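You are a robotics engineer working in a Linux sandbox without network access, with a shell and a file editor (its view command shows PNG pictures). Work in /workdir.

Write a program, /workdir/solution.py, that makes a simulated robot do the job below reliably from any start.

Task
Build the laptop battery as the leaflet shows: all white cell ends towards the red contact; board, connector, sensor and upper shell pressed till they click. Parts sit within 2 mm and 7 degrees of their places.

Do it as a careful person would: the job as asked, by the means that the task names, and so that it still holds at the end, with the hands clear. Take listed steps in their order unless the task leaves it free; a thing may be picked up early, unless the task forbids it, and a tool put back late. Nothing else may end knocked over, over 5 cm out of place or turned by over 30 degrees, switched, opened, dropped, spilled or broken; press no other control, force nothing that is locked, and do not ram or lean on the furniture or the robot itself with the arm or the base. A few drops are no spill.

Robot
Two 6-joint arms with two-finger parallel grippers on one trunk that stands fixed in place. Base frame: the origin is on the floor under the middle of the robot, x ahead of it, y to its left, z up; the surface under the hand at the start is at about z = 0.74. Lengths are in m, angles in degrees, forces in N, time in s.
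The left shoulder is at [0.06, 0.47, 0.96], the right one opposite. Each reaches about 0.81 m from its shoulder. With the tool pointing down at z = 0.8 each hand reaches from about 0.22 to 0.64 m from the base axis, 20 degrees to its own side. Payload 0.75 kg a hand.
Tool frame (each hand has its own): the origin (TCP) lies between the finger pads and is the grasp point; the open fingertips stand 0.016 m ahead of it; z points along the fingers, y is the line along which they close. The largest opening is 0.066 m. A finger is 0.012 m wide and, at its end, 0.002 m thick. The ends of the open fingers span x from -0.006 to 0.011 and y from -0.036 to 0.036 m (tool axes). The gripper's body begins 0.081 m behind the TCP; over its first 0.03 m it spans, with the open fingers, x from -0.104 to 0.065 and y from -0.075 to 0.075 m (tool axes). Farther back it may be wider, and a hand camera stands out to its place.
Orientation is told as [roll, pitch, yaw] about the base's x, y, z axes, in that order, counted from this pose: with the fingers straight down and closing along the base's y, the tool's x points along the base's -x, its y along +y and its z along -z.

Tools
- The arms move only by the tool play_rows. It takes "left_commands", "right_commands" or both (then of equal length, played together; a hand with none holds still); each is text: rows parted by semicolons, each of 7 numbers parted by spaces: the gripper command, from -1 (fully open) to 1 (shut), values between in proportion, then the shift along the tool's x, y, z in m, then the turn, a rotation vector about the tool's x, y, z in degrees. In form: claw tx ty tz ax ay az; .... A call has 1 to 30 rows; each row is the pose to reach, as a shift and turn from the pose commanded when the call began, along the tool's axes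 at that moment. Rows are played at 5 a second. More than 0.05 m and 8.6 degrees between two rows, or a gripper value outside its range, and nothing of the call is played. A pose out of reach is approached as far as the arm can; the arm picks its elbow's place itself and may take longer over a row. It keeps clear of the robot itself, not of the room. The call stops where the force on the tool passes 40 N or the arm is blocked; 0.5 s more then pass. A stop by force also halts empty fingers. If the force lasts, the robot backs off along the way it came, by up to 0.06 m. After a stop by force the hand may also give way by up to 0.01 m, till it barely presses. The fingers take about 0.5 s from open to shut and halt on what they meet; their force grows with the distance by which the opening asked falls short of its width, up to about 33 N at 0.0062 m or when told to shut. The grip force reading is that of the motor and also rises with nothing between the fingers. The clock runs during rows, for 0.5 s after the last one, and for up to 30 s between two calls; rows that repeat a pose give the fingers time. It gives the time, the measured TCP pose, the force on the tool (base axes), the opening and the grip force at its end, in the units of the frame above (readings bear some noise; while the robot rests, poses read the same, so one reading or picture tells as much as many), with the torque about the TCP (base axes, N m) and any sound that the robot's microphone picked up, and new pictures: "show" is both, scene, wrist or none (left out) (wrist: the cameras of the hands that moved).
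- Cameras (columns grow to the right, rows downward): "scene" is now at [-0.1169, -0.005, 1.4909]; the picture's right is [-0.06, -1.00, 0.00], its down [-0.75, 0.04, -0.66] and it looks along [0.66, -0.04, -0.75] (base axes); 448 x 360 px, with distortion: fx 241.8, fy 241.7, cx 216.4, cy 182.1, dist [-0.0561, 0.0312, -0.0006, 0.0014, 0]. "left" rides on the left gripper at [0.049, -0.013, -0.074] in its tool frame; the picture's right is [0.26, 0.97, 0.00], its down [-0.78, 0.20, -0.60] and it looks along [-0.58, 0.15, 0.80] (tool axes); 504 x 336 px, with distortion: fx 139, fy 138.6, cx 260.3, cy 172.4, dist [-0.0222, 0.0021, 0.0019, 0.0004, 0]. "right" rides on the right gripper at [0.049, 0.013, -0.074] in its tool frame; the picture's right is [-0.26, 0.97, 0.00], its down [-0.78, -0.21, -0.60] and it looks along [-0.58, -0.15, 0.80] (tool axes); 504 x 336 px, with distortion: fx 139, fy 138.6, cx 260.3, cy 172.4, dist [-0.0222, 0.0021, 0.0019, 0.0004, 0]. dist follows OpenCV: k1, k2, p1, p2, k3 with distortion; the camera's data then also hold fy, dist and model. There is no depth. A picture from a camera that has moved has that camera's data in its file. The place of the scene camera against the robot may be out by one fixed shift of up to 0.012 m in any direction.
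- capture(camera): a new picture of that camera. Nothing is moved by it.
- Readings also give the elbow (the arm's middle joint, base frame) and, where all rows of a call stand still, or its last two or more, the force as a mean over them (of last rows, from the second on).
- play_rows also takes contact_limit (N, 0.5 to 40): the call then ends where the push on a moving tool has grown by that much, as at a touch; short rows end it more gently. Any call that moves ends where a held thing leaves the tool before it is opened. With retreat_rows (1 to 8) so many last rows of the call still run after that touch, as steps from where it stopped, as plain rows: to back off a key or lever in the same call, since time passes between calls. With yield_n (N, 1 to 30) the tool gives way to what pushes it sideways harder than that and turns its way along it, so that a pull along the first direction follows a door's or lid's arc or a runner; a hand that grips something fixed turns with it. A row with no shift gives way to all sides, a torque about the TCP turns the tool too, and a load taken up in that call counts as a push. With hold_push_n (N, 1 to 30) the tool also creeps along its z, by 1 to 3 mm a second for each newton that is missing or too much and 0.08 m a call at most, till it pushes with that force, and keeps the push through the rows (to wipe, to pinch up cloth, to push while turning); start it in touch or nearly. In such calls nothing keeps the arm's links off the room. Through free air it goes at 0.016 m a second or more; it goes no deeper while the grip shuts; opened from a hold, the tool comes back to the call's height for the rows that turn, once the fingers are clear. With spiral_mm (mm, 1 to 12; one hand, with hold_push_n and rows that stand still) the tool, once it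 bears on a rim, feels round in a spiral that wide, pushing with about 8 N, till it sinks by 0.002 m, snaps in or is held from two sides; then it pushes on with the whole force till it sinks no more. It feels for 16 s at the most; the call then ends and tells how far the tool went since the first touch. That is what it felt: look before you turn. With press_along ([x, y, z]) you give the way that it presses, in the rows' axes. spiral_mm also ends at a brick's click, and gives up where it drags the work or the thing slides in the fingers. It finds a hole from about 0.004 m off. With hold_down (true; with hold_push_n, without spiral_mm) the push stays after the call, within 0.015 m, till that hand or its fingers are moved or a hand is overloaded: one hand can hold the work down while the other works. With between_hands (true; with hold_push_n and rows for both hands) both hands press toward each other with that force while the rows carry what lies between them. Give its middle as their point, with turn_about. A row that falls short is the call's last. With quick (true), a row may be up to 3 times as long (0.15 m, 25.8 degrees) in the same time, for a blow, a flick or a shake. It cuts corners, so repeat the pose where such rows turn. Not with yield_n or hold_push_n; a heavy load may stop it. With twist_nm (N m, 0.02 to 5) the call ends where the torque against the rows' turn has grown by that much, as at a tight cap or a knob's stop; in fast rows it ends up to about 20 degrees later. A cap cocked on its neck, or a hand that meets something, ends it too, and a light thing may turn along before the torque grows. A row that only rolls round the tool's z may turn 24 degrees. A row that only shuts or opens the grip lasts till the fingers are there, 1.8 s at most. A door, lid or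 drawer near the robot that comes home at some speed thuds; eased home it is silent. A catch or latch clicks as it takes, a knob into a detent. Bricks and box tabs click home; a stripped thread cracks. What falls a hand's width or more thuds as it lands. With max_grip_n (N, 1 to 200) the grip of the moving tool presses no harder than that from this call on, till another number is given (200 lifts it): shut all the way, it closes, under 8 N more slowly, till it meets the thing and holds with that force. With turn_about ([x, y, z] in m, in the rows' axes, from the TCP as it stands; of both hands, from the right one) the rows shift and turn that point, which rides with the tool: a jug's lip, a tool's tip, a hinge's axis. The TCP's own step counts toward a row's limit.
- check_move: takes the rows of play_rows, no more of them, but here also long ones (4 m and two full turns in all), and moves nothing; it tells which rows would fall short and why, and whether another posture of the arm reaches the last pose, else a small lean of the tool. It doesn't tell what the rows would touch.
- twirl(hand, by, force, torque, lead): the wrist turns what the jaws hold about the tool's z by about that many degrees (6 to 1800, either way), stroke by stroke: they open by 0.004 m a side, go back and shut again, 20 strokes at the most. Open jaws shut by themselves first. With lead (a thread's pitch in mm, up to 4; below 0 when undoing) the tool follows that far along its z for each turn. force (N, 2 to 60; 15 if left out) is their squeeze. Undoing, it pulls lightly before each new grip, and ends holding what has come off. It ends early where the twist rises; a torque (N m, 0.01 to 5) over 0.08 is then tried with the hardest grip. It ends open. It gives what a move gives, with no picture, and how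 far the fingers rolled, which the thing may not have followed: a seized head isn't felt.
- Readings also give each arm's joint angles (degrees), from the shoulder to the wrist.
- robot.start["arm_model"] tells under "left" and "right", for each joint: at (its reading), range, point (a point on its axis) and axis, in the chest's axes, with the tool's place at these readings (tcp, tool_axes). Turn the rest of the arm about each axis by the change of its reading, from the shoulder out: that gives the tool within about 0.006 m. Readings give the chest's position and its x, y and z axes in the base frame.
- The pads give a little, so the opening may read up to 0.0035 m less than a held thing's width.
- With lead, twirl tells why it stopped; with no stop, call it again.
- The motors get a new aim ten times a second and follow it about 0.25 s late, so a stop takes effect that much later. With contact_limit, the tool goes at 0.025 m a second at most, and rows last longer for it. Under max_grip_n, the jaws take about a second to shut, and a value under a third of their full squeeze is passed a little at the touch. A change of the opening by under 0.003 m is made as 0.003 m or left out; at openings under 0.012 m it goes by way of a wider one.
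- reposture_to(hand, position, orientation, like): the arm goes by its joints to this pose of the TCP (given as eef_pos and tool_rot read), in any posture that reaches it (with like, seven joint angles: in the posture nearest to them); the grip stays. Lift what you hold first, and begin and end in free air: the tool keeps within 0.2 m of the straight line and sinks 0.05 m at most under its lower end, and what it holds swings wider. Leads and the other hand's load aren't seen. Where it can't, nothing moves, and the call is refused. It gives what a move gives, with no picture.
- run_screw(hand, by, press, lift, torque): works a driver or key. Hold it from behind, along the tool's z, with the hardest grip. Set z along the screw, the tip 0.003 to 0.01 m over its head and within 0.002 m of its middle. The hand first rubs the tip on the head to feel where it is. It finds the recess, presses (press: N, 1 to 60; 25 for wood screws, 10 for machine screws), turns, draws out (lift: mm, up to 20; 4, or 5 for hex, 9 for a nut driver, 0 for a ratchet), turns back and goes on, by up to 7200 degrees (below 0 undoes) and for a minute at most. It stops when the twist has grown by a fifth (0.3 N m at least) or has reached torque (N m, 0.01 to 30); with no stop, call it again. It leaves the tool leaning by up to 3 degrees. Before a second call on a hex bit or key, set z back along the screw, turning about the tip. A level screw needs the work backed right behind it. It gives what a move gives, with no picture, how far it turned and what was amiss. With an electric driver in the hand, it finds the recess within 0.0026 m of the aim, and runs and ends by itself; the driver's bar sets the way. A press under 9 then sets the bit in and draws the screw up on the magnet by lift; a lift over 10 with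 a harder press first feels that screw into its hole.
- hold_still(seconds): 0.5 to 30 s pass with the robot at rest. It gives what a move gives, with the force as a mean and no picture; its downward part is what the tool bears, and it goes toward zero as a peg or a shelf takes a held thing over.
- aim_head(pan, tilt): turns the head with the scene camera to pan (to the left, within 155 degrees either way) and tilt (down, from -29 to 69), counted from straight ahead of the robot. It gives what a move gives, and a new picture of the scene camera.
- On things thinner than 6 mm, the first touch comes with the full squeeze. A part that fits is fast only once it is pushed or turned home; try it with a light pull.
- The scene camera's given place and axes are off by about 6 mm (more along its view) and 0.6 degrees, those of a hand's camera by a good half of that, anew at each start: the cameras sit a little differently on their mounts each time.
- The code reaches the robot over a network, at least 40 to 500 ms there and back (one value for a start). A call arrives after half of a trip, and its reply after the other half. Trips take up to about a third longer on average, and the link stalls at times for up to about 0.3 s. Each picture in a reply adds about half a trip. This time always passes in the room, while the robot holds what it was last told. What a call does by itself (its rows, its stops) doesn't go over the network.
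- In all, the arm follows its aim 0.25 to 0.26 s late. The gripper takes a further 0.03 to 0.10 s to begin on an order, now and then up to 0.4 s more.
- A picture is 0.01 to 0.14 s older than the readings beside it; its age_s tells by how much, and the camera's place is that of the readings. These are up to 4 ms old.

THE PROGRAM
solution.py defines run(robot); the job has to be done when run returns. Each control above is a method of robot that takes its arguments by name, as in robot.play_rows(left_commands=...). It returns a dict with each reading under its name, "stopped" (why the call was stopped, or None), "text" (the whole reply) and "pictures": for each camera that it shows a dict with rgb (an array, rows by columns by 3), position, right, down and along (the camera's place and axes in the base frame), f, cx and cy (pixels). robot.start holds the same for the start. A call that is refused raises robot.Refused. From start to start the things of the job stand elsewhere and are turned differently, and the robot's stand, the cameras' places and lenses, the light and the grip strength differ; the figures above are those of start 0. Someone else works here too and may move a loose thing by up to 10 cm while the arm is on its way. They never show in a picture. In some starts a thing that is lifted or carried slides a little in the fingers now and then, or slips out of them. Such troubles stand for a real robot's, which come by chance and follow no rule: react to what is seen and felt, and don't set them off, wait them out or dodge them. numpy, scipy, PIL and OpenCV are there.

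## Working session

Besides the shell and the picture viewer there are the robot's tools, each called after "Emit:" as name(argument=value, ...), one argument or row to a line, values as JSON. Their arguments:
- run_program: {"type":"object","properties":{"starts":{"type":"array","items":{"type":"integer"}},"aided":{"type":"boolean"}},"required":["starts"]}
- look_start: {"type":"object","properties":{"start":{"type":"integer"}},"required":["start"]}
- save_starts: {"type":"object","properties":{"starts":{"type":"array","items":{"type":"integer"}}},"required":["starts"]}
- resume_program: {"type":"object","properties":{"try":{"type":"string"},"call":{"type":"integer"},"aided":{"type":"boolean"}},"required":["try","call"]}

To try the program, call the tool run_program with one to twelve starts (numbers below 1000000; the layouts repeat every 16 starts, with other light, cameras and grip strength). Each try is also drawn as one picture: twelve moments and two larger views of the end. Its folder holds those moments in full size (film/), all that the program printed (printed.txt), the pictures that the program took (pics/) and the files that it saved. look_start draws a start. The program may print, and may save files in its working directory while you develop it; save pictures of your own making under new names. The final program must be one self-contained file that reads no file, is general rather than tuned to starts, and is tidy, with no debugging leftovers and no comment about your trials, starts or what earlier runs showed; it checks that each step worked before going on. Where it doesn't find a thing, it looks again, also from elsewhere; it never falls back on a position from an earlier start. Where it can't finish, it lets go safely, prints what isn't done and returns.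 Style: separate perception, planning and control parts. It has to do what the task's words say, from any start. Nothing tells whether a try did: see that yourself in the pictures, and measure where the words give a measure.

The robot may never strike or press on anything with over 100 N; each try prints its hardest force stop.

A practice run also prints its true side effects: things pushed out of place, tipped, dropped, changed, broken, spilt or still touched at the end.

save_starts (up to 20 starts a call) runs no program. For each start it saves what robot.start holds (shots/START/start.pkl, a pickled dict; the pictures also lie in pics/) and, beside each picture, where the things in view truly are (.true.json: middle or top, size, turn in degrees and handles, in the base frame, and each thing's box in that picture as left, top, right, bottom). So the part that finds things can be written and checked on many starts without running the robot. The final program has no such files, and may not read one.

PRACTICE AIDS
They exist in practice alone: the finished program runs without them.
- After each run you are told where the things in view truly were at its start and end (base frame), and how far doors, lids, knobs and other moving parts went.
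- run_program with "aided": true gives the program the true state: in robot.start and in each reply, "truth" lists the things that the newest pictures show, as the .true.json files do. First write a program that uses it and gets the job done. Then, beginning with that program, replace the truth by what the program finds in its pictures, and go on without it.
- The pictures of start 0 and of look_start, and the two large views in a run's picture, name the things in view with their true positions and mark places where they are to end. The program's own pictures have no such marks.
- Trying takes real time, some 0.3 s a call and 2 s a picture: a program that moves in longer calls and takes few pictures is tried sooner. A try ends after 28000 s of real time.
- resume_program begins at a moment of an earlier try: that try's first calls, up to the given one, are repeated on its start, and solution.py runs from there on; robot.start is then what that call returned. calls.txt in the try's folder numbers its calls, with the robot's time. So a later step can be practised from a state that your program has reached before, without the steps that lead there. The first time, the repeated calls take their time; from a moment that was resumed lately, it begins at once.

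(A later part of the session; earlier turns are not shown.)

Emit:
run_program(
  starts=[48,57,50,54],
  aided=true,
)

```text
start 48: the program ran to its end; ended at 1372 s after 706 calls; force stops 0; side effects: pack contact2 is still touched; picture: runs/016_start48/film.png
truly, at the start (base frame, m): minus contact middle [0.356, -0.234, 0.755], turned -92.0 degrees; bridge contact middle [0.354, -0.282, 0.755], turned -92.0 degrees; bridge contact middle [0.422, -0.237, 0.755], turned -92.0 degrees; plus contact middle [0.42, -0.285, 0.755], turned -92.0 degrees; battery cell middle [0.295, 0.164, 0.749], turned -115.0 degrees; battery cell middle [0.345, -0.05, 0.749], turned 151.0 degrees; battery cell middle [0.45, 0.186, 0.755], turned 93.0 degrees; battery cell middle [0.659, 0.077, 0.749], turned -94.0 degrees; battery cell middle [0.324, 0.027, 0.749], turned 70.0 degrees; battery cell middle [0.614, 0.176, 0.752], turned -45.0 degrees; control board middle [0.363, -0.311, 0.749], turned -174.0 degrees; connector middle [0.298, -0.125, 0.743], turned -122.0 degrees; heat sensor middle [0.658, -0.179, 0.743], turned 39.0 degrees; upper battery shell middle [0.581, -0.06, 0.747], turned -84.0 degrees; contact rest middle [0.447, -0.262, 0.745], turned -92.0 degrees; cell rest middle [0.472, 0.168, 0.745], turned -89.0 degrees
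truly, at the end (base frame, m): minus contact middle [0.446, 0.064, 0.749], turned -71.0 degrees; bridge contact middle [0.354, -0.283, 0.755], turned -92.0 degrees; bridge contact middle [0.444, -0.003, 0.784], turned 90.0 degrees; plus contact middle [0.42, -0.285, 0.755], turned -92.0 degrees; battery cell middle [0.295, 0.164, 0.749], turned -115.0 degrees; battery cell middle [0.345, -0.05, 0.749], turned 151.0 degrees; battery cell middle [0.45, 0.186, 0.755], turned 93.0 degrees; battery cell middle [0.659, 0.077, 0.749], turned -94.0 degrees; battery cell middle [0.298, 0.099, 0.749], turned 102.0 degrees; battery cell middle [0.614, 0.176, 0.752], turned -45.0 degrees; control board middle [0.363, -0.311, 0.749], turned -174.0 degrees; connector middle [0.298, -0.125, 0.743], turned -122.0 degrees; upper battery shell middle [0.581, -0.06, 0.747], turned -84.0 degrees; lower battery shell middle [0.481, -0.044, 0.751], turned -71.0 degrees; cell rest middle [0.472, 0.168, 0.745], turned -89.0 degrees; contact rest middle [0.447, -0.262, 0.745], turned -92.0 degrees
out of time

start 57: the program ran to its end; ended at 1581 s after 718 calls; force stops 0; side effects: none; picture: runs/016_start57/film.png
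truly, at the start (base frame, m): minus contact middle [0.406, -0.231, 0.755], turned -90.0 degrees; bridge contact middle [0.406, -0.279, 0.755], turned -90.0 degrees; bridge contact middle [0.472, -0.231, 0.755], turned -90.0 degrees; plus contact middle [0.472, -0.279, 0.755], turned -90.0 degrees; battery cell middle [0.372, 0.184, 0.755], turned -90.0 degrees; battery cell middle [0.399, -0.036, 0.749], turned -122.0 degrees; battery cell middle [0.418, -0.136, 0.749], turned -64.0 degrees; battery cell middle [0.662, 0.082, 0.749], turned 6.0 degrees; battery cell middle [0.654, 0.164, 0.749], turned 131.0 degrees; battery cell middle [0.408, 0.063, 0.749], turned 162.0 degrees; control board middle [0.658, -0.239, 0.743], turned 60.0 degrees; connector middle [0.338, 0.057, 0.743], turned 146.0 degrees; heat sensor middle [0.398, -0.384, 0.743], turned 179.0 degrees; upper battery shell middle [0.661, -0.062, 0.747], turned -80.0 degrees; lower battery shell middle [0.498, -0.04, 0.746], turned -90.0 degrees; cell rest middle [0.472, 0.184, 0.745], turned -90.0 degrees
truly, at the end (base frame, m): minus contact middle [0.493, 0.065, 0.751], turned -91.0 degrees; bridge contact middle [0.493, -0.076, 0.751], turned 89.0 degrees; bridge contact middle [0.493, -0.005, 0.751], turned 90.0 degrees; plus contact middle [0.493, -0.146, 0.751], turned -90.0 degrees; battery cell middle [0.504, 0.03, 0.751], turned -90.0 degrees; battery cell middle [0.504, -0.11, 0.751], turned -90.0 degrees; battery cell middle [0.504, -0.04, 0.751], turned -90.0 degrees; battery cell middle [0.481, -0.11, 0.751], turned -90.0 degrees; battery cell middle [0.482, -0.04, 0.751], turned -90.0 degrees; battery cell middle [0.481, 0.029, 0.751], turned -90.0 degrees; control board middle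 [0.519, 0.011, 0.751], turned 90.0 degrees; connector middle [0.519, -0.095, 0.754], turned 91.0 degrees; heat sensor middle [0.519, -0.131, 0.751], turned 90.0 degrees; upper battery shell middle [0.497, -0.04, 0.756], turned -90.0 degrees; red lead middle [0.402, -0.385, 0.742]; yellow lead middle [0.402, -0.505, 0.742]
The battery is built.

start 50: the program ran to its end; ended at 1438 s after 579 calls; force stops 0; side effects: none; picture: runs/016_start50/film.png
truly, at the start (base frame, m): minus contact middle [0.328, -0.295, 0.755], turned -89.0 degrees; bridge contact middle [0.329, -0.343, 0.755], turned -89.0 degrees; bridge contact middle [0.394, -0.294, 0.755], turned -89.0 degrees; plus contact middle [0.395, -0.342, 0.755], turned -89.0 degrees; battery cell middle [0.394, 0.054, 0.749], turned 179.0 degrees; battery cell middle [0.282, 0.135, 0.749], turned -77.0 degrees; battery cell middle [0.361, -0.065, 0.749], turned -135.0 degrees; battery cell middle [0.628, -0.053, 0.749], turned -88.0 degrees; battery cell middle [0.34, -0.167, 0.749], turned 152.0 degrees; battery cell middle [0.666, 0.144, 0.749], turned 115.0 degrees; control board middle [0.528, -0.418, 0.743], turned 120.0 degrees; heat sensor middle [0.304, -0.048, 0.743], turned 49.0 degrees; upper battery shell middle [0.533, -0.071, 0.747], turned -86.0 degrees; lower battery shell middle [0.448, -0.09, 0.746], turned -90.0 degrees; cell rest middle [0.467, 0.124, 0.745], turned -91.0 degrees; white phone middle [0.603, -0.492, 0.816], turned -90.0 degrees
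truly, at the end (base frame, m): minus contact middle [0.444, 0.016, 0.751], turned 90.0 degrees; bridge contact middle [0.444, -0.125, 0.751], turned -90.0 degrees; bridge contact middle [0.444, -0.054, 0.751], turned 90.0 degrees; plus contact middle [0.444, -0.195, 0.751], turned -90.0 degrees; battery cell middle [0.454, -0.159, 0.751], turned -90.0 degrees; battery cell middle [0.433, -0.019, 0.751], turned -90.0 degrees; battery cell middle [0.455, -0.019, 0.751], turned -90.0 degrees; battery cell middle [0.672, -0.049, 0.749], turned -87.0 degrees; battery cell middle [0.455, -0.089, 0.751], turned -90.0 degrees; battery cell middle [0.433, -0.089, 0.751], turned -90.0 degrees; control board middle [0.47, -0.039, 0.751], turned 90.0 degrees; connector middle [0.47, -0.145, 0.754], turned 90.0 degrees; heat sensor middle [0.47, -0.181, 0.751], turned 90.0 degrees; upper battery shell middle [0.448, -0.09, 0.756], turned -90.0 degrees; red lead middle [0.352, -0.435, 0.742]; contact rest middle [0.421, -0.317, 0.745], turned -88.0 degrees
Not done: battery cell.

start 54: the program ran to its end; ended at 1340 s after 626 calls; force stops 0; side effects: none; picture: runs/016_start54/film.png
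truly, at the start (base frame, m): minus contact middle [0.352, -0.071, 0.755], turned -92.0 degrees; bridge contact middle [0.35, -0.119, 0.755], turned -92.0 degrees; bridge contact middle [0.417, -0.073, 0.755], turned -92.0 degrees; plus contact middle [0.416, -0.121, 0.755], turned -92.0 degrees; battery cell middle [0.312, 0.343, 0.749], turned 102.0 degrees; battery cell middle [0.483, 0.254, 0.749], turned -6.0 degrees; battery cell middle [0.433, 0.329, 0.755], turned 92.0 degrees; battery cell middle [0.623, 0.329, 0.749], turned -92.0 degrees; battery cell middle [0.304, 0.116, 0.749], turned -51.0 degrees; battery cell middle [0.379, 0.125, 0.749], turned 114.0 degrees; control board middle [0.334, 0.032, 0.743], turned -33.0 degrees; connector middle [0.571, 0.247, 0.743], turned -17.0 degrees; heat sensor middle [0.502, -0.187, 0.743], turned 65.0 degrees; upper battery shell middle [0.549, 0.103, 0.747], turned -88.0 degrees; red lead middle [0.352, -0.235, 0.742]; lower battery shell middle [0.448, 0.11, 0.746], turned -90.0 degrees
truly, at the end (base frame, m): connector middle [0.469, 0.055, 0.754], turned 89.0 degrees; upper battery shell middle [0.448, 0.11, 0.756], turned -90.0 degrees; yellow lead middle [0.352, -0.355, 0.742]; blue lead middle [0.352, -0.475, 0.742]; slim yellow plug middle [0.45, -0.38, 0.744], turned -90.0 degrees; red lead middle [0.352, -0.235, 0.742]; cell rest middle [0.453, 0.33, 0.745], turned -88.0 degrees; wide yellow plug middle [0.45, -0.33, 0.744], turned -90.0 degrees; white tray middle [0.418, 0.5, 0.757], turned -90.0 degrees; wide blue plug middle [0.45, -0.45, 0.744], turned -90.0 degrees; slim blue plug middle [0.45, -0.5, 0.744], turned -90.0 degrees; wide red plug middle [0.45, -0.21, 0.744], turned -90.0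 degrees; pink phone middle [0.603, -0.374, 0.816], turned -90.0 degrees; black phone middle [0.603, -0.456, 0.816], turned -90.0 degrees; white phone middle [0.603, -0.292, 0.816], turned -90.0 degrees; swab tube middle [0.598, 0.425, 0.78], turned -90.0 degrees
The battery is built.
```

```bash
cd /workdir; cat dev/sl.py; python3 dev/sl.py 016_start48 0,1 200 | head -60
```

```text
import sys,re,glob
# sl.py RUNPREFIX steps... : terse one-line-per-attempt view of steps
pat=sys.argv[1]; want=set(map(int,sys.argv[2].split(','))); W=int(sys.argv[3]) if len(sys.argv)>3 else 2500
for f in sorted(glob.glob('/workdir/runs/%s*/log.txt'%pat)):
    k=-1; out=[]
    for l in open(f):
        m=re.search(r'=== STEP (\d+)',l)
        if m: k=int(m.group(1))
        if k not in want: continue
        n,t,s=re.match(r'\[(\d+) (\d+)\] (.*)',l.rstrip()).groups()
        if s.startswith(' '):
            if 'REPAIRED' in s: out.append('REP')
            continue
        v=re.findall(r'-?\d+\.\d',s); w=s.split()[0]
        if w=='===': out.append('\n STEP%d@%s'%(k,t))
        elif w=='plan': out.append('\n  [%s] plan %s %s'%(n,re.search(r' (\d+\.\d|inf) ',s).group(1),''.join(('L' if a=='left' else 'R')+('~' if b=='True' else '') for a,b in re.findall(r'\((left|right),(\w+)\)',s))))
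        elif w=='hover': out.append('|')
        elif w=='dip': out.append('d(%s b%s a%s)'%(v[0],v[2],v[3]))
        elif w=='slide': out.append('s(%s b%s)'%(v[0],v[2]))
        elif w=='heel': out.append('h(%s)'%v[1])
        elif w=='level': out.append('LV(%s %s)'%(v[0],v[1]))
        elif w=='down': out.append('DN(%s %s)'%(v[0],v[1]))
        elif w=='press': out.append('p%s'%s.split()[1])
        elif w=='SOUND': out.append('*%s*'%re.sub(r".*heard: |'\]",'',s))
        elif w=='gap': out.append('g%s/%s'%(v[0],v[1]))
        elif w=='at': out.append('@%s'%(v[2]))
        elif w=='TROUBLE': out.append('T:'+s[8:][:11]+'..'+s[-12:])
        elif w=='review': out.append('REV(%s)%s'%(' '.join(v),s.split(']')[-1]))
        elif w=='found': out.append('found'+s[s.find('('):][:34])
        else: out.append(s[:60])
    print('#####',f.split('/')[-2],' '.join(out)[:W])
##### 016_start48 
 STEP0@99 
  [32] plan 4.2 RL @-0.0 g38.9/40.0 
  [41] plan 3.8 RL 
  [48] plan 0.9 L @0.7 g2.9/4.0 
  [57] plan 0.7 L | d(2.6 b3.4 a0.7) s(2.5 b0.1) h(6.2) LV(0.4 0.3) DN(-0.5 -0.5) REV(2.2 -0.2 4.5
```

```bash
cd /workdir; for s in 57 50 54; do echo "--- $s"; grep -h "STEP\|TROUBLE\|GAVE\|plan\|pull\|SHORT\|real" runs/016_start$s/log.txt | sed 's/^\[[0-9]* /[/; s/battery cell/cell/; s/ contact//; s/(right,False)/R/g; s/(left,False)/L/g; s/(right,True)/r/g; s/(left,True)/l/g' | awk '/STEP/{printf "\n%s %s:",$1,$4; next} /plan/{sub(/ \[[-0-9. ]*\]$/,""); sub(/^.*plan [a-z ]*/,""); printf " %s;",$0; next} {sub(/^\[[0-9]*\] /,""); printf " {%s}",substr($0,1,70)}'; echo; done
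```

```text
--- 57

[107] 0: 4.4 R L; 4.0 R L; 1.3 L; 0.8 L;
[222] 1: 3.4 R; 6.2 R R; 3.3 R; 2.8 R;
[313] 2: 1.1 R; 0.6 R;
[400] 3: 0.9 R; 0.6 R;
[446] 4: 11.7 R l; 5.5 R l; 3.0 L;
[552] 5: 3.3 L r; {TROUBLE the connector is not where it was seen} 3.5 L r; 2.9 L r; 0.6 R; {TROUBLE the connector does not find its slot} 2.0 R;
[853] 6: 7.5 R L r; 7.6 R L r; 6.8 R L r; 4.3 L r; 3.9 L r; 0.6 R;
[979] 7: 1.4 L; 1.3 L;
[1032] 8: 1.3 R; 0.9 R;
[1084] 9: 1.9 R; 1.2 R;
[1126] 10: 1.1 L; 0.6 L;
[1172] 11: 5.2 L r; 3.9 L; 4.5 L; {TROUBLE the fingers do not get to the cell} 5.4 L r; {TROUBLE the cell cannot be picked up} 11.3 L r; 3.0 L r; 0.6 R;
[1297] 12: 5.1 L r; 5.2 L r; 5.2 L r; 3.0 L r; 0.5 R;
[1428] 13: None; {pull right [702.6 -165.5 765.9] [0.7 0.2 -0.7] [-86.1 -18.3 -0.0]} {pulled [1.9 -1.6 0.7]} 4.1 R; 2.2 R; {real 2174 cpu 138}
--- 50

[109] 0: 2.1 R; 1.1 R;
[191] 1: 1.0 R; 0.6 R;
[288] 2: 1.0 R; 0.5 R;
[344] 3: 0.9 R; 0.5 R;
[391] 4: 7.5 R l r; 5.7 R l r; 3.8 L r; 1.0 R;
[527] 5: 8.4 R l r; 5.9 R l r; 3.7 L r; 0.5 R;
[655] 6: 4.1 L r; 3.5 L r; 0.6 R;
[736] 7: 1.3 R; 1.4 R;
[780] 8: 1.1 R; 0.6 R;
[862] 9: 2.1 R; 1.4 R;
[912] 10: 1.3 L; 0.8 L;
[961] 11: 5.3 R; 4.9 R; {TROUBLE the fingers have not got the cell} 6.1 R; 8.1 R l; {TROUBLE the cell cannot be picked up} 10.6 L r; 3.2 L r; 0.7 R;
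[1084] 12: None; {TROUBLE the cell is out of reach} None; {TROUBLE the cell is out of reach} None; {TROUBLE the cell is out of reach} None; {TROUBLE the cell is out of reach} {GAVE UP cell}
[1291] 13: 1.7 R; 0.8 R; {TROUBLE the right arm was stopped} 1.8 R; 0.6 R; {real 1815 cpu 131}
--- 54

[102] 0: 2.1 L; {TROUBLE the minus is not where it was seen} 2.4 L; 0.9 L;
[254] 1: 4.0 R L; 3.7 R L; 0.9 L; 0.4 L;
[352] 2: 4.1 R L; 3.7 R L; 0.9 L; 0.5 L;
[438] 3: 1.6 R; 0.9 R;
[493] 4: 3.8 R l; 3.8 R l; 1.0 L;
[585] 5: 8.3 L r; 4.9 L r; 6.1 L r l; 4.0 R l; 0.7 L;
[754] 6: 5.2 R l; 5.1 R l; {TROUBLE the right arm was stopped} 8.4 R R l; 7.5 R R l; 4.9 R l; 4.3 R l; 1.4 L;
[951] 7: 1.3 L; 0.9 L; 0.9 L;
[1058] 8: 1.1 L; 0.6 L;
[1101] 9: 2.0 L; 1.2 L;
[1151] 10: 1.1 L; 0.5 L;
[1196] 11: 1.2 L; 0.6 L;
[1235] 12: 6.0 L; 0.7 L;
[1282] 13: 8.3 L; 0.7 L; {real 1759 cpu 130}
```

```bash
cd /workdir; ls; wc -l src/*; ls dev; python3 dev/sl.py 016_start48 0,1 3500
```

```text
__pycache__
bak
dev
pics
runs
shots
solution.py
src
start0
v
   172 src/a_geom.py
   166 src/b_models.py
   272 src/c_fit.py
   238 src/d_detect.py
   242 src/d_find.py
   144 src/e_kin.py
   424 src/f_plan.py
   134 src/g_arm.py
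   234 src/h_handle.py
   178 src/i_fit.py
   112 src/j_job.py
  2316 total
arm1.pkl
arm1.py
arm2.pkl
arm2.py
arm3.py
ba0.pkl
ba0.py
base.py
board1.py
build
cases.py
det1.py
e1.py
e2.py
e3.py
e4.py
e5.py
e6.py
e7.py
ed.py
ex.py
fing0.py
fing1.pkl
fing1.py
fits.py
fl.py
kin0.py
lib.py
mont.py
nest1.py
parts1.py
plan1.py
pres1.py
pres2.py
pres3.py
pres4.py
py
reach1.py
save
shell1.pkl
shell2.pkl
shell3.py
shell4.pkl
shell4.py
shellfit.py
shellfit2.py
sl.py
steps.py
stiff.py
stops.py
t.py
trace.py
trunk.py
trunk2.py
xj.py
##### 016_start48 
 STEP0@99 
  [32] plan 4.2 RL @-0.0 g38.9/40.0 
  [41] plan 3.8 RL 
  [48] plan 0.9 L @0.7 g2.9/4.0 
  [57] plan 0.7 L | d(2.6 b3.4 a0.7) s(2.5 b0.1) h(6.2) LV(0.4 0.3) DN(-0.5 -0.5) REV(2.2 -0.2 4.5 2.5 -0.2 4.4) False True 
  [70] plan 1.0 L @-0.5 g0.0/4.0 T:the fingers..inus contact 
  [79] plan 1.0 L @3.4 g0.0/4.0 T:the fingers..inus contact 
  [92] plan 3.4 L T:the minus c..be picked up found(0.35,448,42,751) (0.25,435,52,760 
  [105] plan 3.2 L @-9.3 T:the fingers..inus contact 
  [114] plan 6.0 L 
  [115] plan 2.9 L @-0.1 g0.0/4.0 T:the fingers..inus contact 
  [128] plan 3.4 L T:the minus c..be picked up found(0.45,420,42,751) (0.4,442,45,751) 
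  [151] plan 3.5 L @-0.2 g0.0/4.0 T:the fingers..inus contact 
  [160] plan 3.8 L @-0.1 g0.0/4.0 T:the fingers..inus contact 
  [171] plan 4.6 L T:the minus c..be picked up found(0.42,438,45,760) (0.35,435,55,760 
  [195] plan 4.6 L 
  [196] plan 4.1 L T:the minus c.. it was seen found(0.36,435,55,760) (0.14,442,45,760 
  [218] plan 4.4 L @0.0 g2.9/4.0 
  [229] plan 2.6 L | d(1.8 b3.4 a-0.4) s(2.5 b-1.6) h(9.4) s(3.8 b-6.7) | d(4.4 b4.8 a-3.1) s(4.9 b-1.6) h(10.8) s(5.1 b-4.5) | d(11.7 b5.4 a-2.7) | d(9.2 b4.6 a-1.9) | d(3.2 b5.4 a-1.5) s(2.4 b-4.7) | d(3.5 b2.2 a0.2) s(2.5 b-5.3) | d(1.2 b2.4 a-1.4) s(2.4 b-3.4) h(6.3) LV(-0.7 -0.9) DN(-1.4 -1.7) REV(-0.5 -0.2 0.7 -0.2 -0.2 0.6) False True 
 STEP1@694 
  [285] plan 1.7 R @0.9 g2.9/4.0 
  [293] plan 2.2 R | d(12.3 b3.8 a2.6) | d(11.9 b5.5 a3.0) | d(11.4 b5.7 a4.6) | d(11.2 b4.9 a1.5) | d(11.7 b6.5 a2.3) | d(11.1 b5.3 a3.3) | d(11.2 b5.6 a0.9) | d(11.4 b4.6 a3.7) | d(10.8 b6.2 a3.2) | d(10.6 b5.5 a1.2) T:the bridge ..ind its slot 
  [353] plan 3.3 R | d(12.3 b-1.4 a2.9) | d(10.4 b0.5 a3.4) | d(10.5 b0.5 a2.7) | d(10.5 b0.8 a0.5) | d(10.3 b0.5 a2.1) | d(10.8 b-1.2 a5.1) | d(10.6 b-1.4 a1.8) | d(10.3 b0.9 a2.2) | d(10.3 b0.6 a2.6) | d(10.6 b-0.1 a3.1) T:the bridge ..ind its slot 
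  [420] plan 4.8 RR 
  [427] plan 1.9 R @0.4 g2.9/4.0 
  [439] plan 1.6 R | d(9.4 b4.6 a0.9) | d(9.1 b4.3 a1.3) | d(8.9 b2.8 a1.8) | d(8.9 b3.9 a-0.3) | d(9.1 b3.6 a2.0) | d(8.8 b2.5 a2.2) | d(9.0 b3.3 a-0.7) | d(9.5 b5.0 a2.5) | d(9.0 b2.2 a3.7) | d(9.1 b2.3 a0.7) T:the bridge ..ind its slot 
  [499] plan 4.2 R | d(9.8 b4.6 a5.0) | d(10.1 b6.3 a2.3) | d(9.4 b3.8 a3.2) | d(9.6 b4.2 a1.7) | d(9.4 b3.5 a1.0) | d(9.5 b4.0 a3.2) | d(9.4 b4.3 a1.1) | d(9.2 b4.2 a1.5) | d(10.8 b4.5 a2.6) | d(9.2 b3.6 a0.9) T:the bridge ..ind its slot 
  [561] plan 6.4 R | d(9.7 b5.8 a2.9) | d(10.7 b3.1 a1.2) | d(10.1 b2.6 a1.7) | d(10.4 b4.7 a2.4) | d(9.8 b4.2 a2.2) | d(10.0 b3.7 a2.7) | d(9.8 b3.9 a1.0) | d(10.0 b3.4 a1.5) | d(10.2 b5.7 a3.7) | d(9.9 b3.8 a1.0) T:the bridge ..ind its slot 
  [625] plan 7.6 RR 
  [632] plan 4.4 R @0.2 g2.9/4.0 
  [642] plan 4.7 R | d(10.1 b6.4 a3.3) | d(9.5 b4.2 a1.7) | d(9.5 b3.9 a2.6) | d(9.2 b3.0 a0.6) | d(9.3 b3.5 a2.5) | d(9.5 b4.0 a2.3) | d(9.2 b3.4 a0.6) | d(9.2 b2.9 a2.6) | d(9.2 b3.4 a3.4) | d(9.1 b3.2 a0.6) T:the bridge ..ind its slot OUT OF TIME real 1748 cpu 149
```

```bash
cd /workdir; cat src/i_fit*.py src/j_job*.py
```

```text
# ======================================================================================
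# Control: putting parts into the lower shell
# ======================================================================================

class Fitter(Handler):
    """The joints are too soft and sticky to hit a slot exactly. So one corner of a part goes in
    first, with room to spare, and is then pushed against the slot's end, which guides the rest."""

    SPARE = 2.5

    def check(self, part, view, spread=Handler.STEADY):
        self.bench.register(view)
        self.watch(part, view, spread)

    def put_in(self, part, place):
        arm, kind = part.holder, part.kind
        self.rig.make_way(arm)
        _, spin, entry = self.planner.entry(part, place)
        part.reframe(spin)
        planned = part.in_hand
        if kind is LID:
            return self.put_on(part, place)

        def tool(*where, **how):
            return entry.pose(*where, **how) @ inv(part.in_hand)

        self.check(part, self.rig.travel(arm, tool(kind.mouth + 20, 1, self.SPARE), show=True), self.SLIPPED)
        if np.greater(distance(planned, part.in_hand), (3, 8)).any():
            return
        part.twins, part.evidence, clicks = part.twins[:1], part.evidence[:1], arm.clicks
        for across in 0, 0, 0.6, -0.6, 0, 1.2, -1.2, 0, 0.6, -0.6:
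            if self.lead_toe(part, entry, tool, across) and self.lower_heel(part, entry, tool):
                if kind is CELL or self.work_down(part, entry, tool):
                    break
            if arm.clicks > clicks:
                break
            arm.relax()
        else:
            self.planner.tried.append(arm.tool)
            raise Trouble("the %s does not find its slot" % kind.name)
        if kind.clicks and arm.clicks == clicks:
            self.press(arm, -self.bench.shell[:3, 0])
        view = self.let_go(part)
        part.lying, part.clicked = self.bench.seat(place) @ shift(0, 0, 1), kind.clicks and arm.clicks > clicks
        self.review(part, place, view)

    def lead_toe(self, part, entry, tool, across):
        """Dip the toe, and tell whether it has gone into the slot."""
        arm, top, deep = part.holder, max(part.kind.mouth, RIM - FLOOR), part.kind.mouth - entry.rise
        self.check(part, arm.move(tool(top + 5, 1, self.SPARE, across), 4, show=True))
        tolerance = 1.2 - 0.6 * np.abs(entry.aside)
        arm.settle(tool(top + 3, 1, self.SPARE, across), tolerance, part.in_hand @ entry.toe)
        note("hover", entry.state(part.pose))  #dev
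        arm.move(tool(deep - 0.7, 1, self.SPARE, across), 2.5, free=False)
        note("dip", entry.state(part.pose), "wanted %.1f" % deep)  #dev
        return entry.state(part.pose).toe < (deep + top) / 2

    def lower_heel(self, part, entry, tool):
        """Push the toe against the slot's end and let the heel down; tell whether it has gone in."""
        arm, deep = part.holder, part.kind.mouth - entry.rise
        for force in 0.8, 1.6, 2.6:
            arm.bear(tool(deep + 0.2, 1), force * entry.ahead, 3)
            note("slide", entry.state(part.pose))  #dev
            if entry.state(part.pose).back < -4:
                return False
            if entry.state(part.pose).back > 1.2 and force < 2.5:
                continue
            arm.bear(tool(deep - 1, 0.6), force * entry.ahead - (force - 0.3) * Z)
            note("heel", entry.state(part.pose))  #dev
            if entry.state(part.pose).heel < part.kind.mouth - 1.2:
                arm.bear(tool(entry.last), 0.4 * entry.ahead, 3)
                note("level", entry.state(part.pose))  #dev
                return True
        return False

    def work_down(self, part, entry, tool):
        """Rock a part under a light push till it is down, and tell whether it is."""
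        arm, height, clicks = part.holder, np.inf, part.holder.clicks
        for amount in 0, 1, 1.8, 2.5:
            for along, across in ((1, 1), (-1, -1), (1, -1), (-1, 1)) if amount else ():
                push = amount * (0.5 * along * entry.ahead + 0.3 * across * entry.aside)
                arm.bear(tool(0, yaw=along * across * amount * 15 / part.kind.half[1]), push - 2.5 * Z, rest=0)
            self.check(part, arm.bear(tool(0), -2.5 * Z, show=True))
            state = entry.state(part.pose)
            note("down", state)  #dev
            before, height = height, max(state.toe, state.heel)
            if height < (2.2 if part.kind.clicks else 1.2) or before - 0.4 < height < 3.2 or arm.clicks > clicks:
                break
        return height < 3.2

    def press(self, arm, inward, most=26):
        """Press down harder and harder till something clicks. A slight slant keeps the shell from tipping."""
        start, clicks = arm.tool, arm.clicks
        for force in range(6, most + 1, 2):
            arm.bear(start, force * (0.08 * inward - Z), 1)
            note("press", force, "reads %.0f" % arm.force, -arm.miss(start))  #dev
            if arm.clicks > clicks or arm.force > 33 or np.linalg.norm(arm.miss(start)) > 7:
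                break
        return arm.clicks > clicks

    def review(self, part, place, view):
        """See whether a part that has been let go sits in its place. A click is proof of that."""
        self.bench.register(view)
        seen = self.bench.locate(part, [view], [0.7, 0.7, 2.5, 3, 3, 1] if part.kind is CELL else [0.5, 0.5, 1.2, 1, 1, 1])
        offset = self.bench.offset(part, place)
        note("review", part.kind.name, offset.ravel(), part.clicked, seen)  #dev
        if part.clicked or not part.kind.clicks and np.abs(offset).max() < 3:
            part.place, part.lying = place, self.bench.seat(place)

    def is_started(self, part, place):
        """Whether a loose part is in its slot, but not home."""
        offset = self.bench.offset(part, place)
        return np.abs(offset[:, :2]).max() < 2.5 and offset[:, 2].max() < part.kind.mouth - 1.5

    def press_home(self, part, place):
        """Press with the fingertips on a part that is in its slot."""
        bench, kind = self.bench, part.kind
        heights = bench.offset(part, place)[:, 2]
        along = 0.5 * kind.half[1] * np.clip(heights[1] - heights[0], -1, 1)
        across = heading(part.lying[:3, 1]) - 90

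        def point():
            return apply(part.lying, along * Y) + kind.half[2] * Z

        cost, arm, tool = self.planner.touch(part, [point() + 3 * Z], (across, across + 180))
        if np.isinf(cost):
            raise Trouble("the %s cannot be pressed" % kind.name)
        self.rig.make_way(arm)
        tool, arm.opening = shift(-point() - 3 * Z) @ tool, 36
        view = self.rig.travel(arm, drawn_back(shift(point()) @ tool, 25), show=True)
        bench.register(view)
        bench.locate(part, [view], self.NEAR / 2)
        arm.opening = 0
        self.touch(arm, shift(point()) @ tool)
        part.clicked |= self.press(arm, -bench.shell[:3, 0], 26 if kind.clicks else 8) and kind.clicks
        part.lying = shift((bench.seat(place)[2, 3] - part.lying[2, 3]) / 2 * Z) @ part.lying
        self.review(part, place, self.lift_off(arm))

    def put_on(self, lid, place):
        """Hook a front corner of the upper shell over the lip, draw it up to the lip, and fold it down."""
        arm, seat, planned = lid.holder, self.bench.seat(place), lid.in_hand
        end = 1 if (inv(lid.in_hand) @ TIP)[1, 3] > 0 else -1
        corners = LID.half * [(-1, end, -1), (-1, -end, -1), (1, end, -1), (1, -end, -1)]
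        inward = seat[:3, 0] - end * seat[:3, 1]

        def tool(height, out=(0, 0), tilt=0.0, roll=0.0):
            tipped = about(shift(corners[0]), [0, 0, 0, -end * tilt, -roll, 0])
            return seat @ shift(-out[0], end * out[1], height) @ tipped @ inv(lid.in_hand)

        def state():
            return apply(inv(seat) @ lid.pose, corners) - corners

        self.check(lid, self.rig.travel(arm, tool(26, (65, 0)), show=True), self.SLIPPED)
        if np.greater(distance(planned, lid.in_hand), (5, 8)).any():
            return
        arm.move(tool(22), 15)
        arm.settle(tool(20, (0, 0), 0.7, 4), 1.0)
        arm.move(tool(6, (0.5, 0.5), 0.7, 4), 4)
        for out in (1, 1), (1, 1), (2, 2), (0.3, 2), (2, 0.3):
            arm.move(tool(4.5, out, 0.7, 4), 3, free=False)
            arm.settle(tool(4, out, 0.7, 4), 0.8)
            note("lid hover", state().ravel())  #dev
            arm.bear(tool(-1, out, 0.7, 4), -1.0 * Z, 3)
            note("lid corner", state().ravel())  #dev
            arm.bear(tool(0, (0, 0), 0.7, 4), 1.5 * inward - 1.5 * Z, 3)
            note("lid drawn", state().ravel())  #dev
            arm.bear(tool(0, (0, 0), 0, 4), 1.5 * inward - 2 * Z, 2)
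            note("lid edge", state().ravel())  #dev
            arm.bear(tool(0), 1.0 * inward - 3 * Z, 4)
            note("lid folded", state().ravel())  #dev
            self.check(lid, arm.bear(tool(0), -4 * Z, show=True))
            note("lid seen", state().ravel())  #dev
            lid.clicked = self.press(arm, 0 * X)
            note("lid pressed", state().ravel())  #dev
            if lid.clicked:
                break
            arm.relax()
        self.review(lid, place, self.let_go(lid))
# ======================================================================================
# The job
# ======================================================================================

class Job:
    """Takes the steps of the leaflet in their order, each till its part is seen in place."""

    MOVES, SEARCHES, DEAR = 24, 4, 12.0

    def __init__(self, robot):
        self.rig = Rig(robot)
        self.bench, self.planner, self.hands = self.rig.bench, self.rig.planner, Fitter(self.rig)
        self.steps = [(kind, place) for kind in KINDS for place in kind.places]

    def done(self, place):
        return any(part.place is place for part in self.bench.parts)

    def loose(self, kind):
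        return [part for part in self.bench.parts if part.kind is kind and part.place is None]

    def fill(self, kind, place):
        searches = pulls = presses = 0
        for _ in range(self.MOVES):
            trace_move(self)  #dev
            try:
                parts = self.loose(kind)
                held = [part for part in parts if part.holder]
                started = [part for part in parts if not part.holder and self.hands.is_started(part, place)]
                if not parts:
                    searches += 1
                    if searches > self.SEARCHES:
                        return
                    self.rig.search(kind, searches > 1)
                elif started and presses < 3:
                    presses += 1
                    self.hands.press_home(started[0], place)
                else:
                    near = [part for part in parts if np.abs(self.bench.offset(part, place)).max() < 40]
                    plans = [(*self.planner.holds(part, place), part) for part in held or near or parts]
                    cost, series, part = min(plans, key=lambda plan: plan[0])
                    note("plan", kind.name, "%.1f" % cost, series and [(g.arm.side, g.in_air) for g in series], part.pose[:3, 3])  #dev
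                    if not held and (series is None or cost > self.DEAR and pulls < 2 and kind is not CELL):
                        pulls += 1
                        self.hands.pull_nearer(part)
                    else:
                        self.advance(part, place, series)
            except Trouble as trouble:
                note("TROUBLE", trouble)  #dev
                self.recover()
            if self.done(place):
                return

    def advance(self, part, place, series):
        if not part.holder:
            self.hands.pick(part, series[0])
        elif series is None:
            self.hands.set_down(part)
        elif len(series) == 1:
            self.hands.put_in(part, place)
        elif series[1].in_air:
            self.hands.hand_over(part, *series[:2])
        else:
            self.hands.set_down(part, series[1])

    def recover(self):
        """After trouble: notice what has been dropped, and get the hands clear of things, empty ones first."""
        for part in [part for part in self.bench.parts if part.holder and part.dropped]:
            self.bench.lose(part)
        holders = [part.holder for part in self.bench.parts]
        for arm in sorted(self.rig.arms, key=lambda arm: arm in holders):
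            try:
                if arm in holders:
                    arm.move(shift(0, 0, 20) @ arm.tool, 5, free=False)
                elif distance(arm.tool, self.rig.parked(arm))[0] > 40:
                    arm.grip(min(arm.gap + 8, OPEN) if arm.gap > 0.5 and arm.opening == 0 else arm.opening)
                    arm.move(drawn_back(arm.tool, 40), 8, free=False)
            except Trouble:
                pass

    def work(self):
        self.rig.get_ready()
        for kind, place in self.steps:
            trace_step(self, kind, place)  #dev
            self.fill(kind, place)
            if not self.done(place):
                note("GAVE UP", kind.name); self.clear_away(); continue  #dev
                raise Trouble("the %s could not be fitted" % kind.name)

    def clear_away(self):
        """Set down what is still held, and take the hands away."""
        for _ in range(3):
            try:
                for part in [part for part in self.bench.parts if part.holder]:
                    self.hands.set_down(part)
                for arm in self.rig.arms:
                    self.rig.park(arm)
                return
            except Trouble:
                self.recover()


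def run(robot):
    job = Job(robot)
    trace_start(job)  #dev
    try:
        job.work()
    except Trouble as trouble:
        print("Stopped: %s." % trouble)
    job.clear_away()
    left = [kind.name for kind, place in job.steps if not job.done(place)]
    print("Not done: %s." % ", ".join(left) if left else "The battery is built.")
    trace_end()  #dev
```

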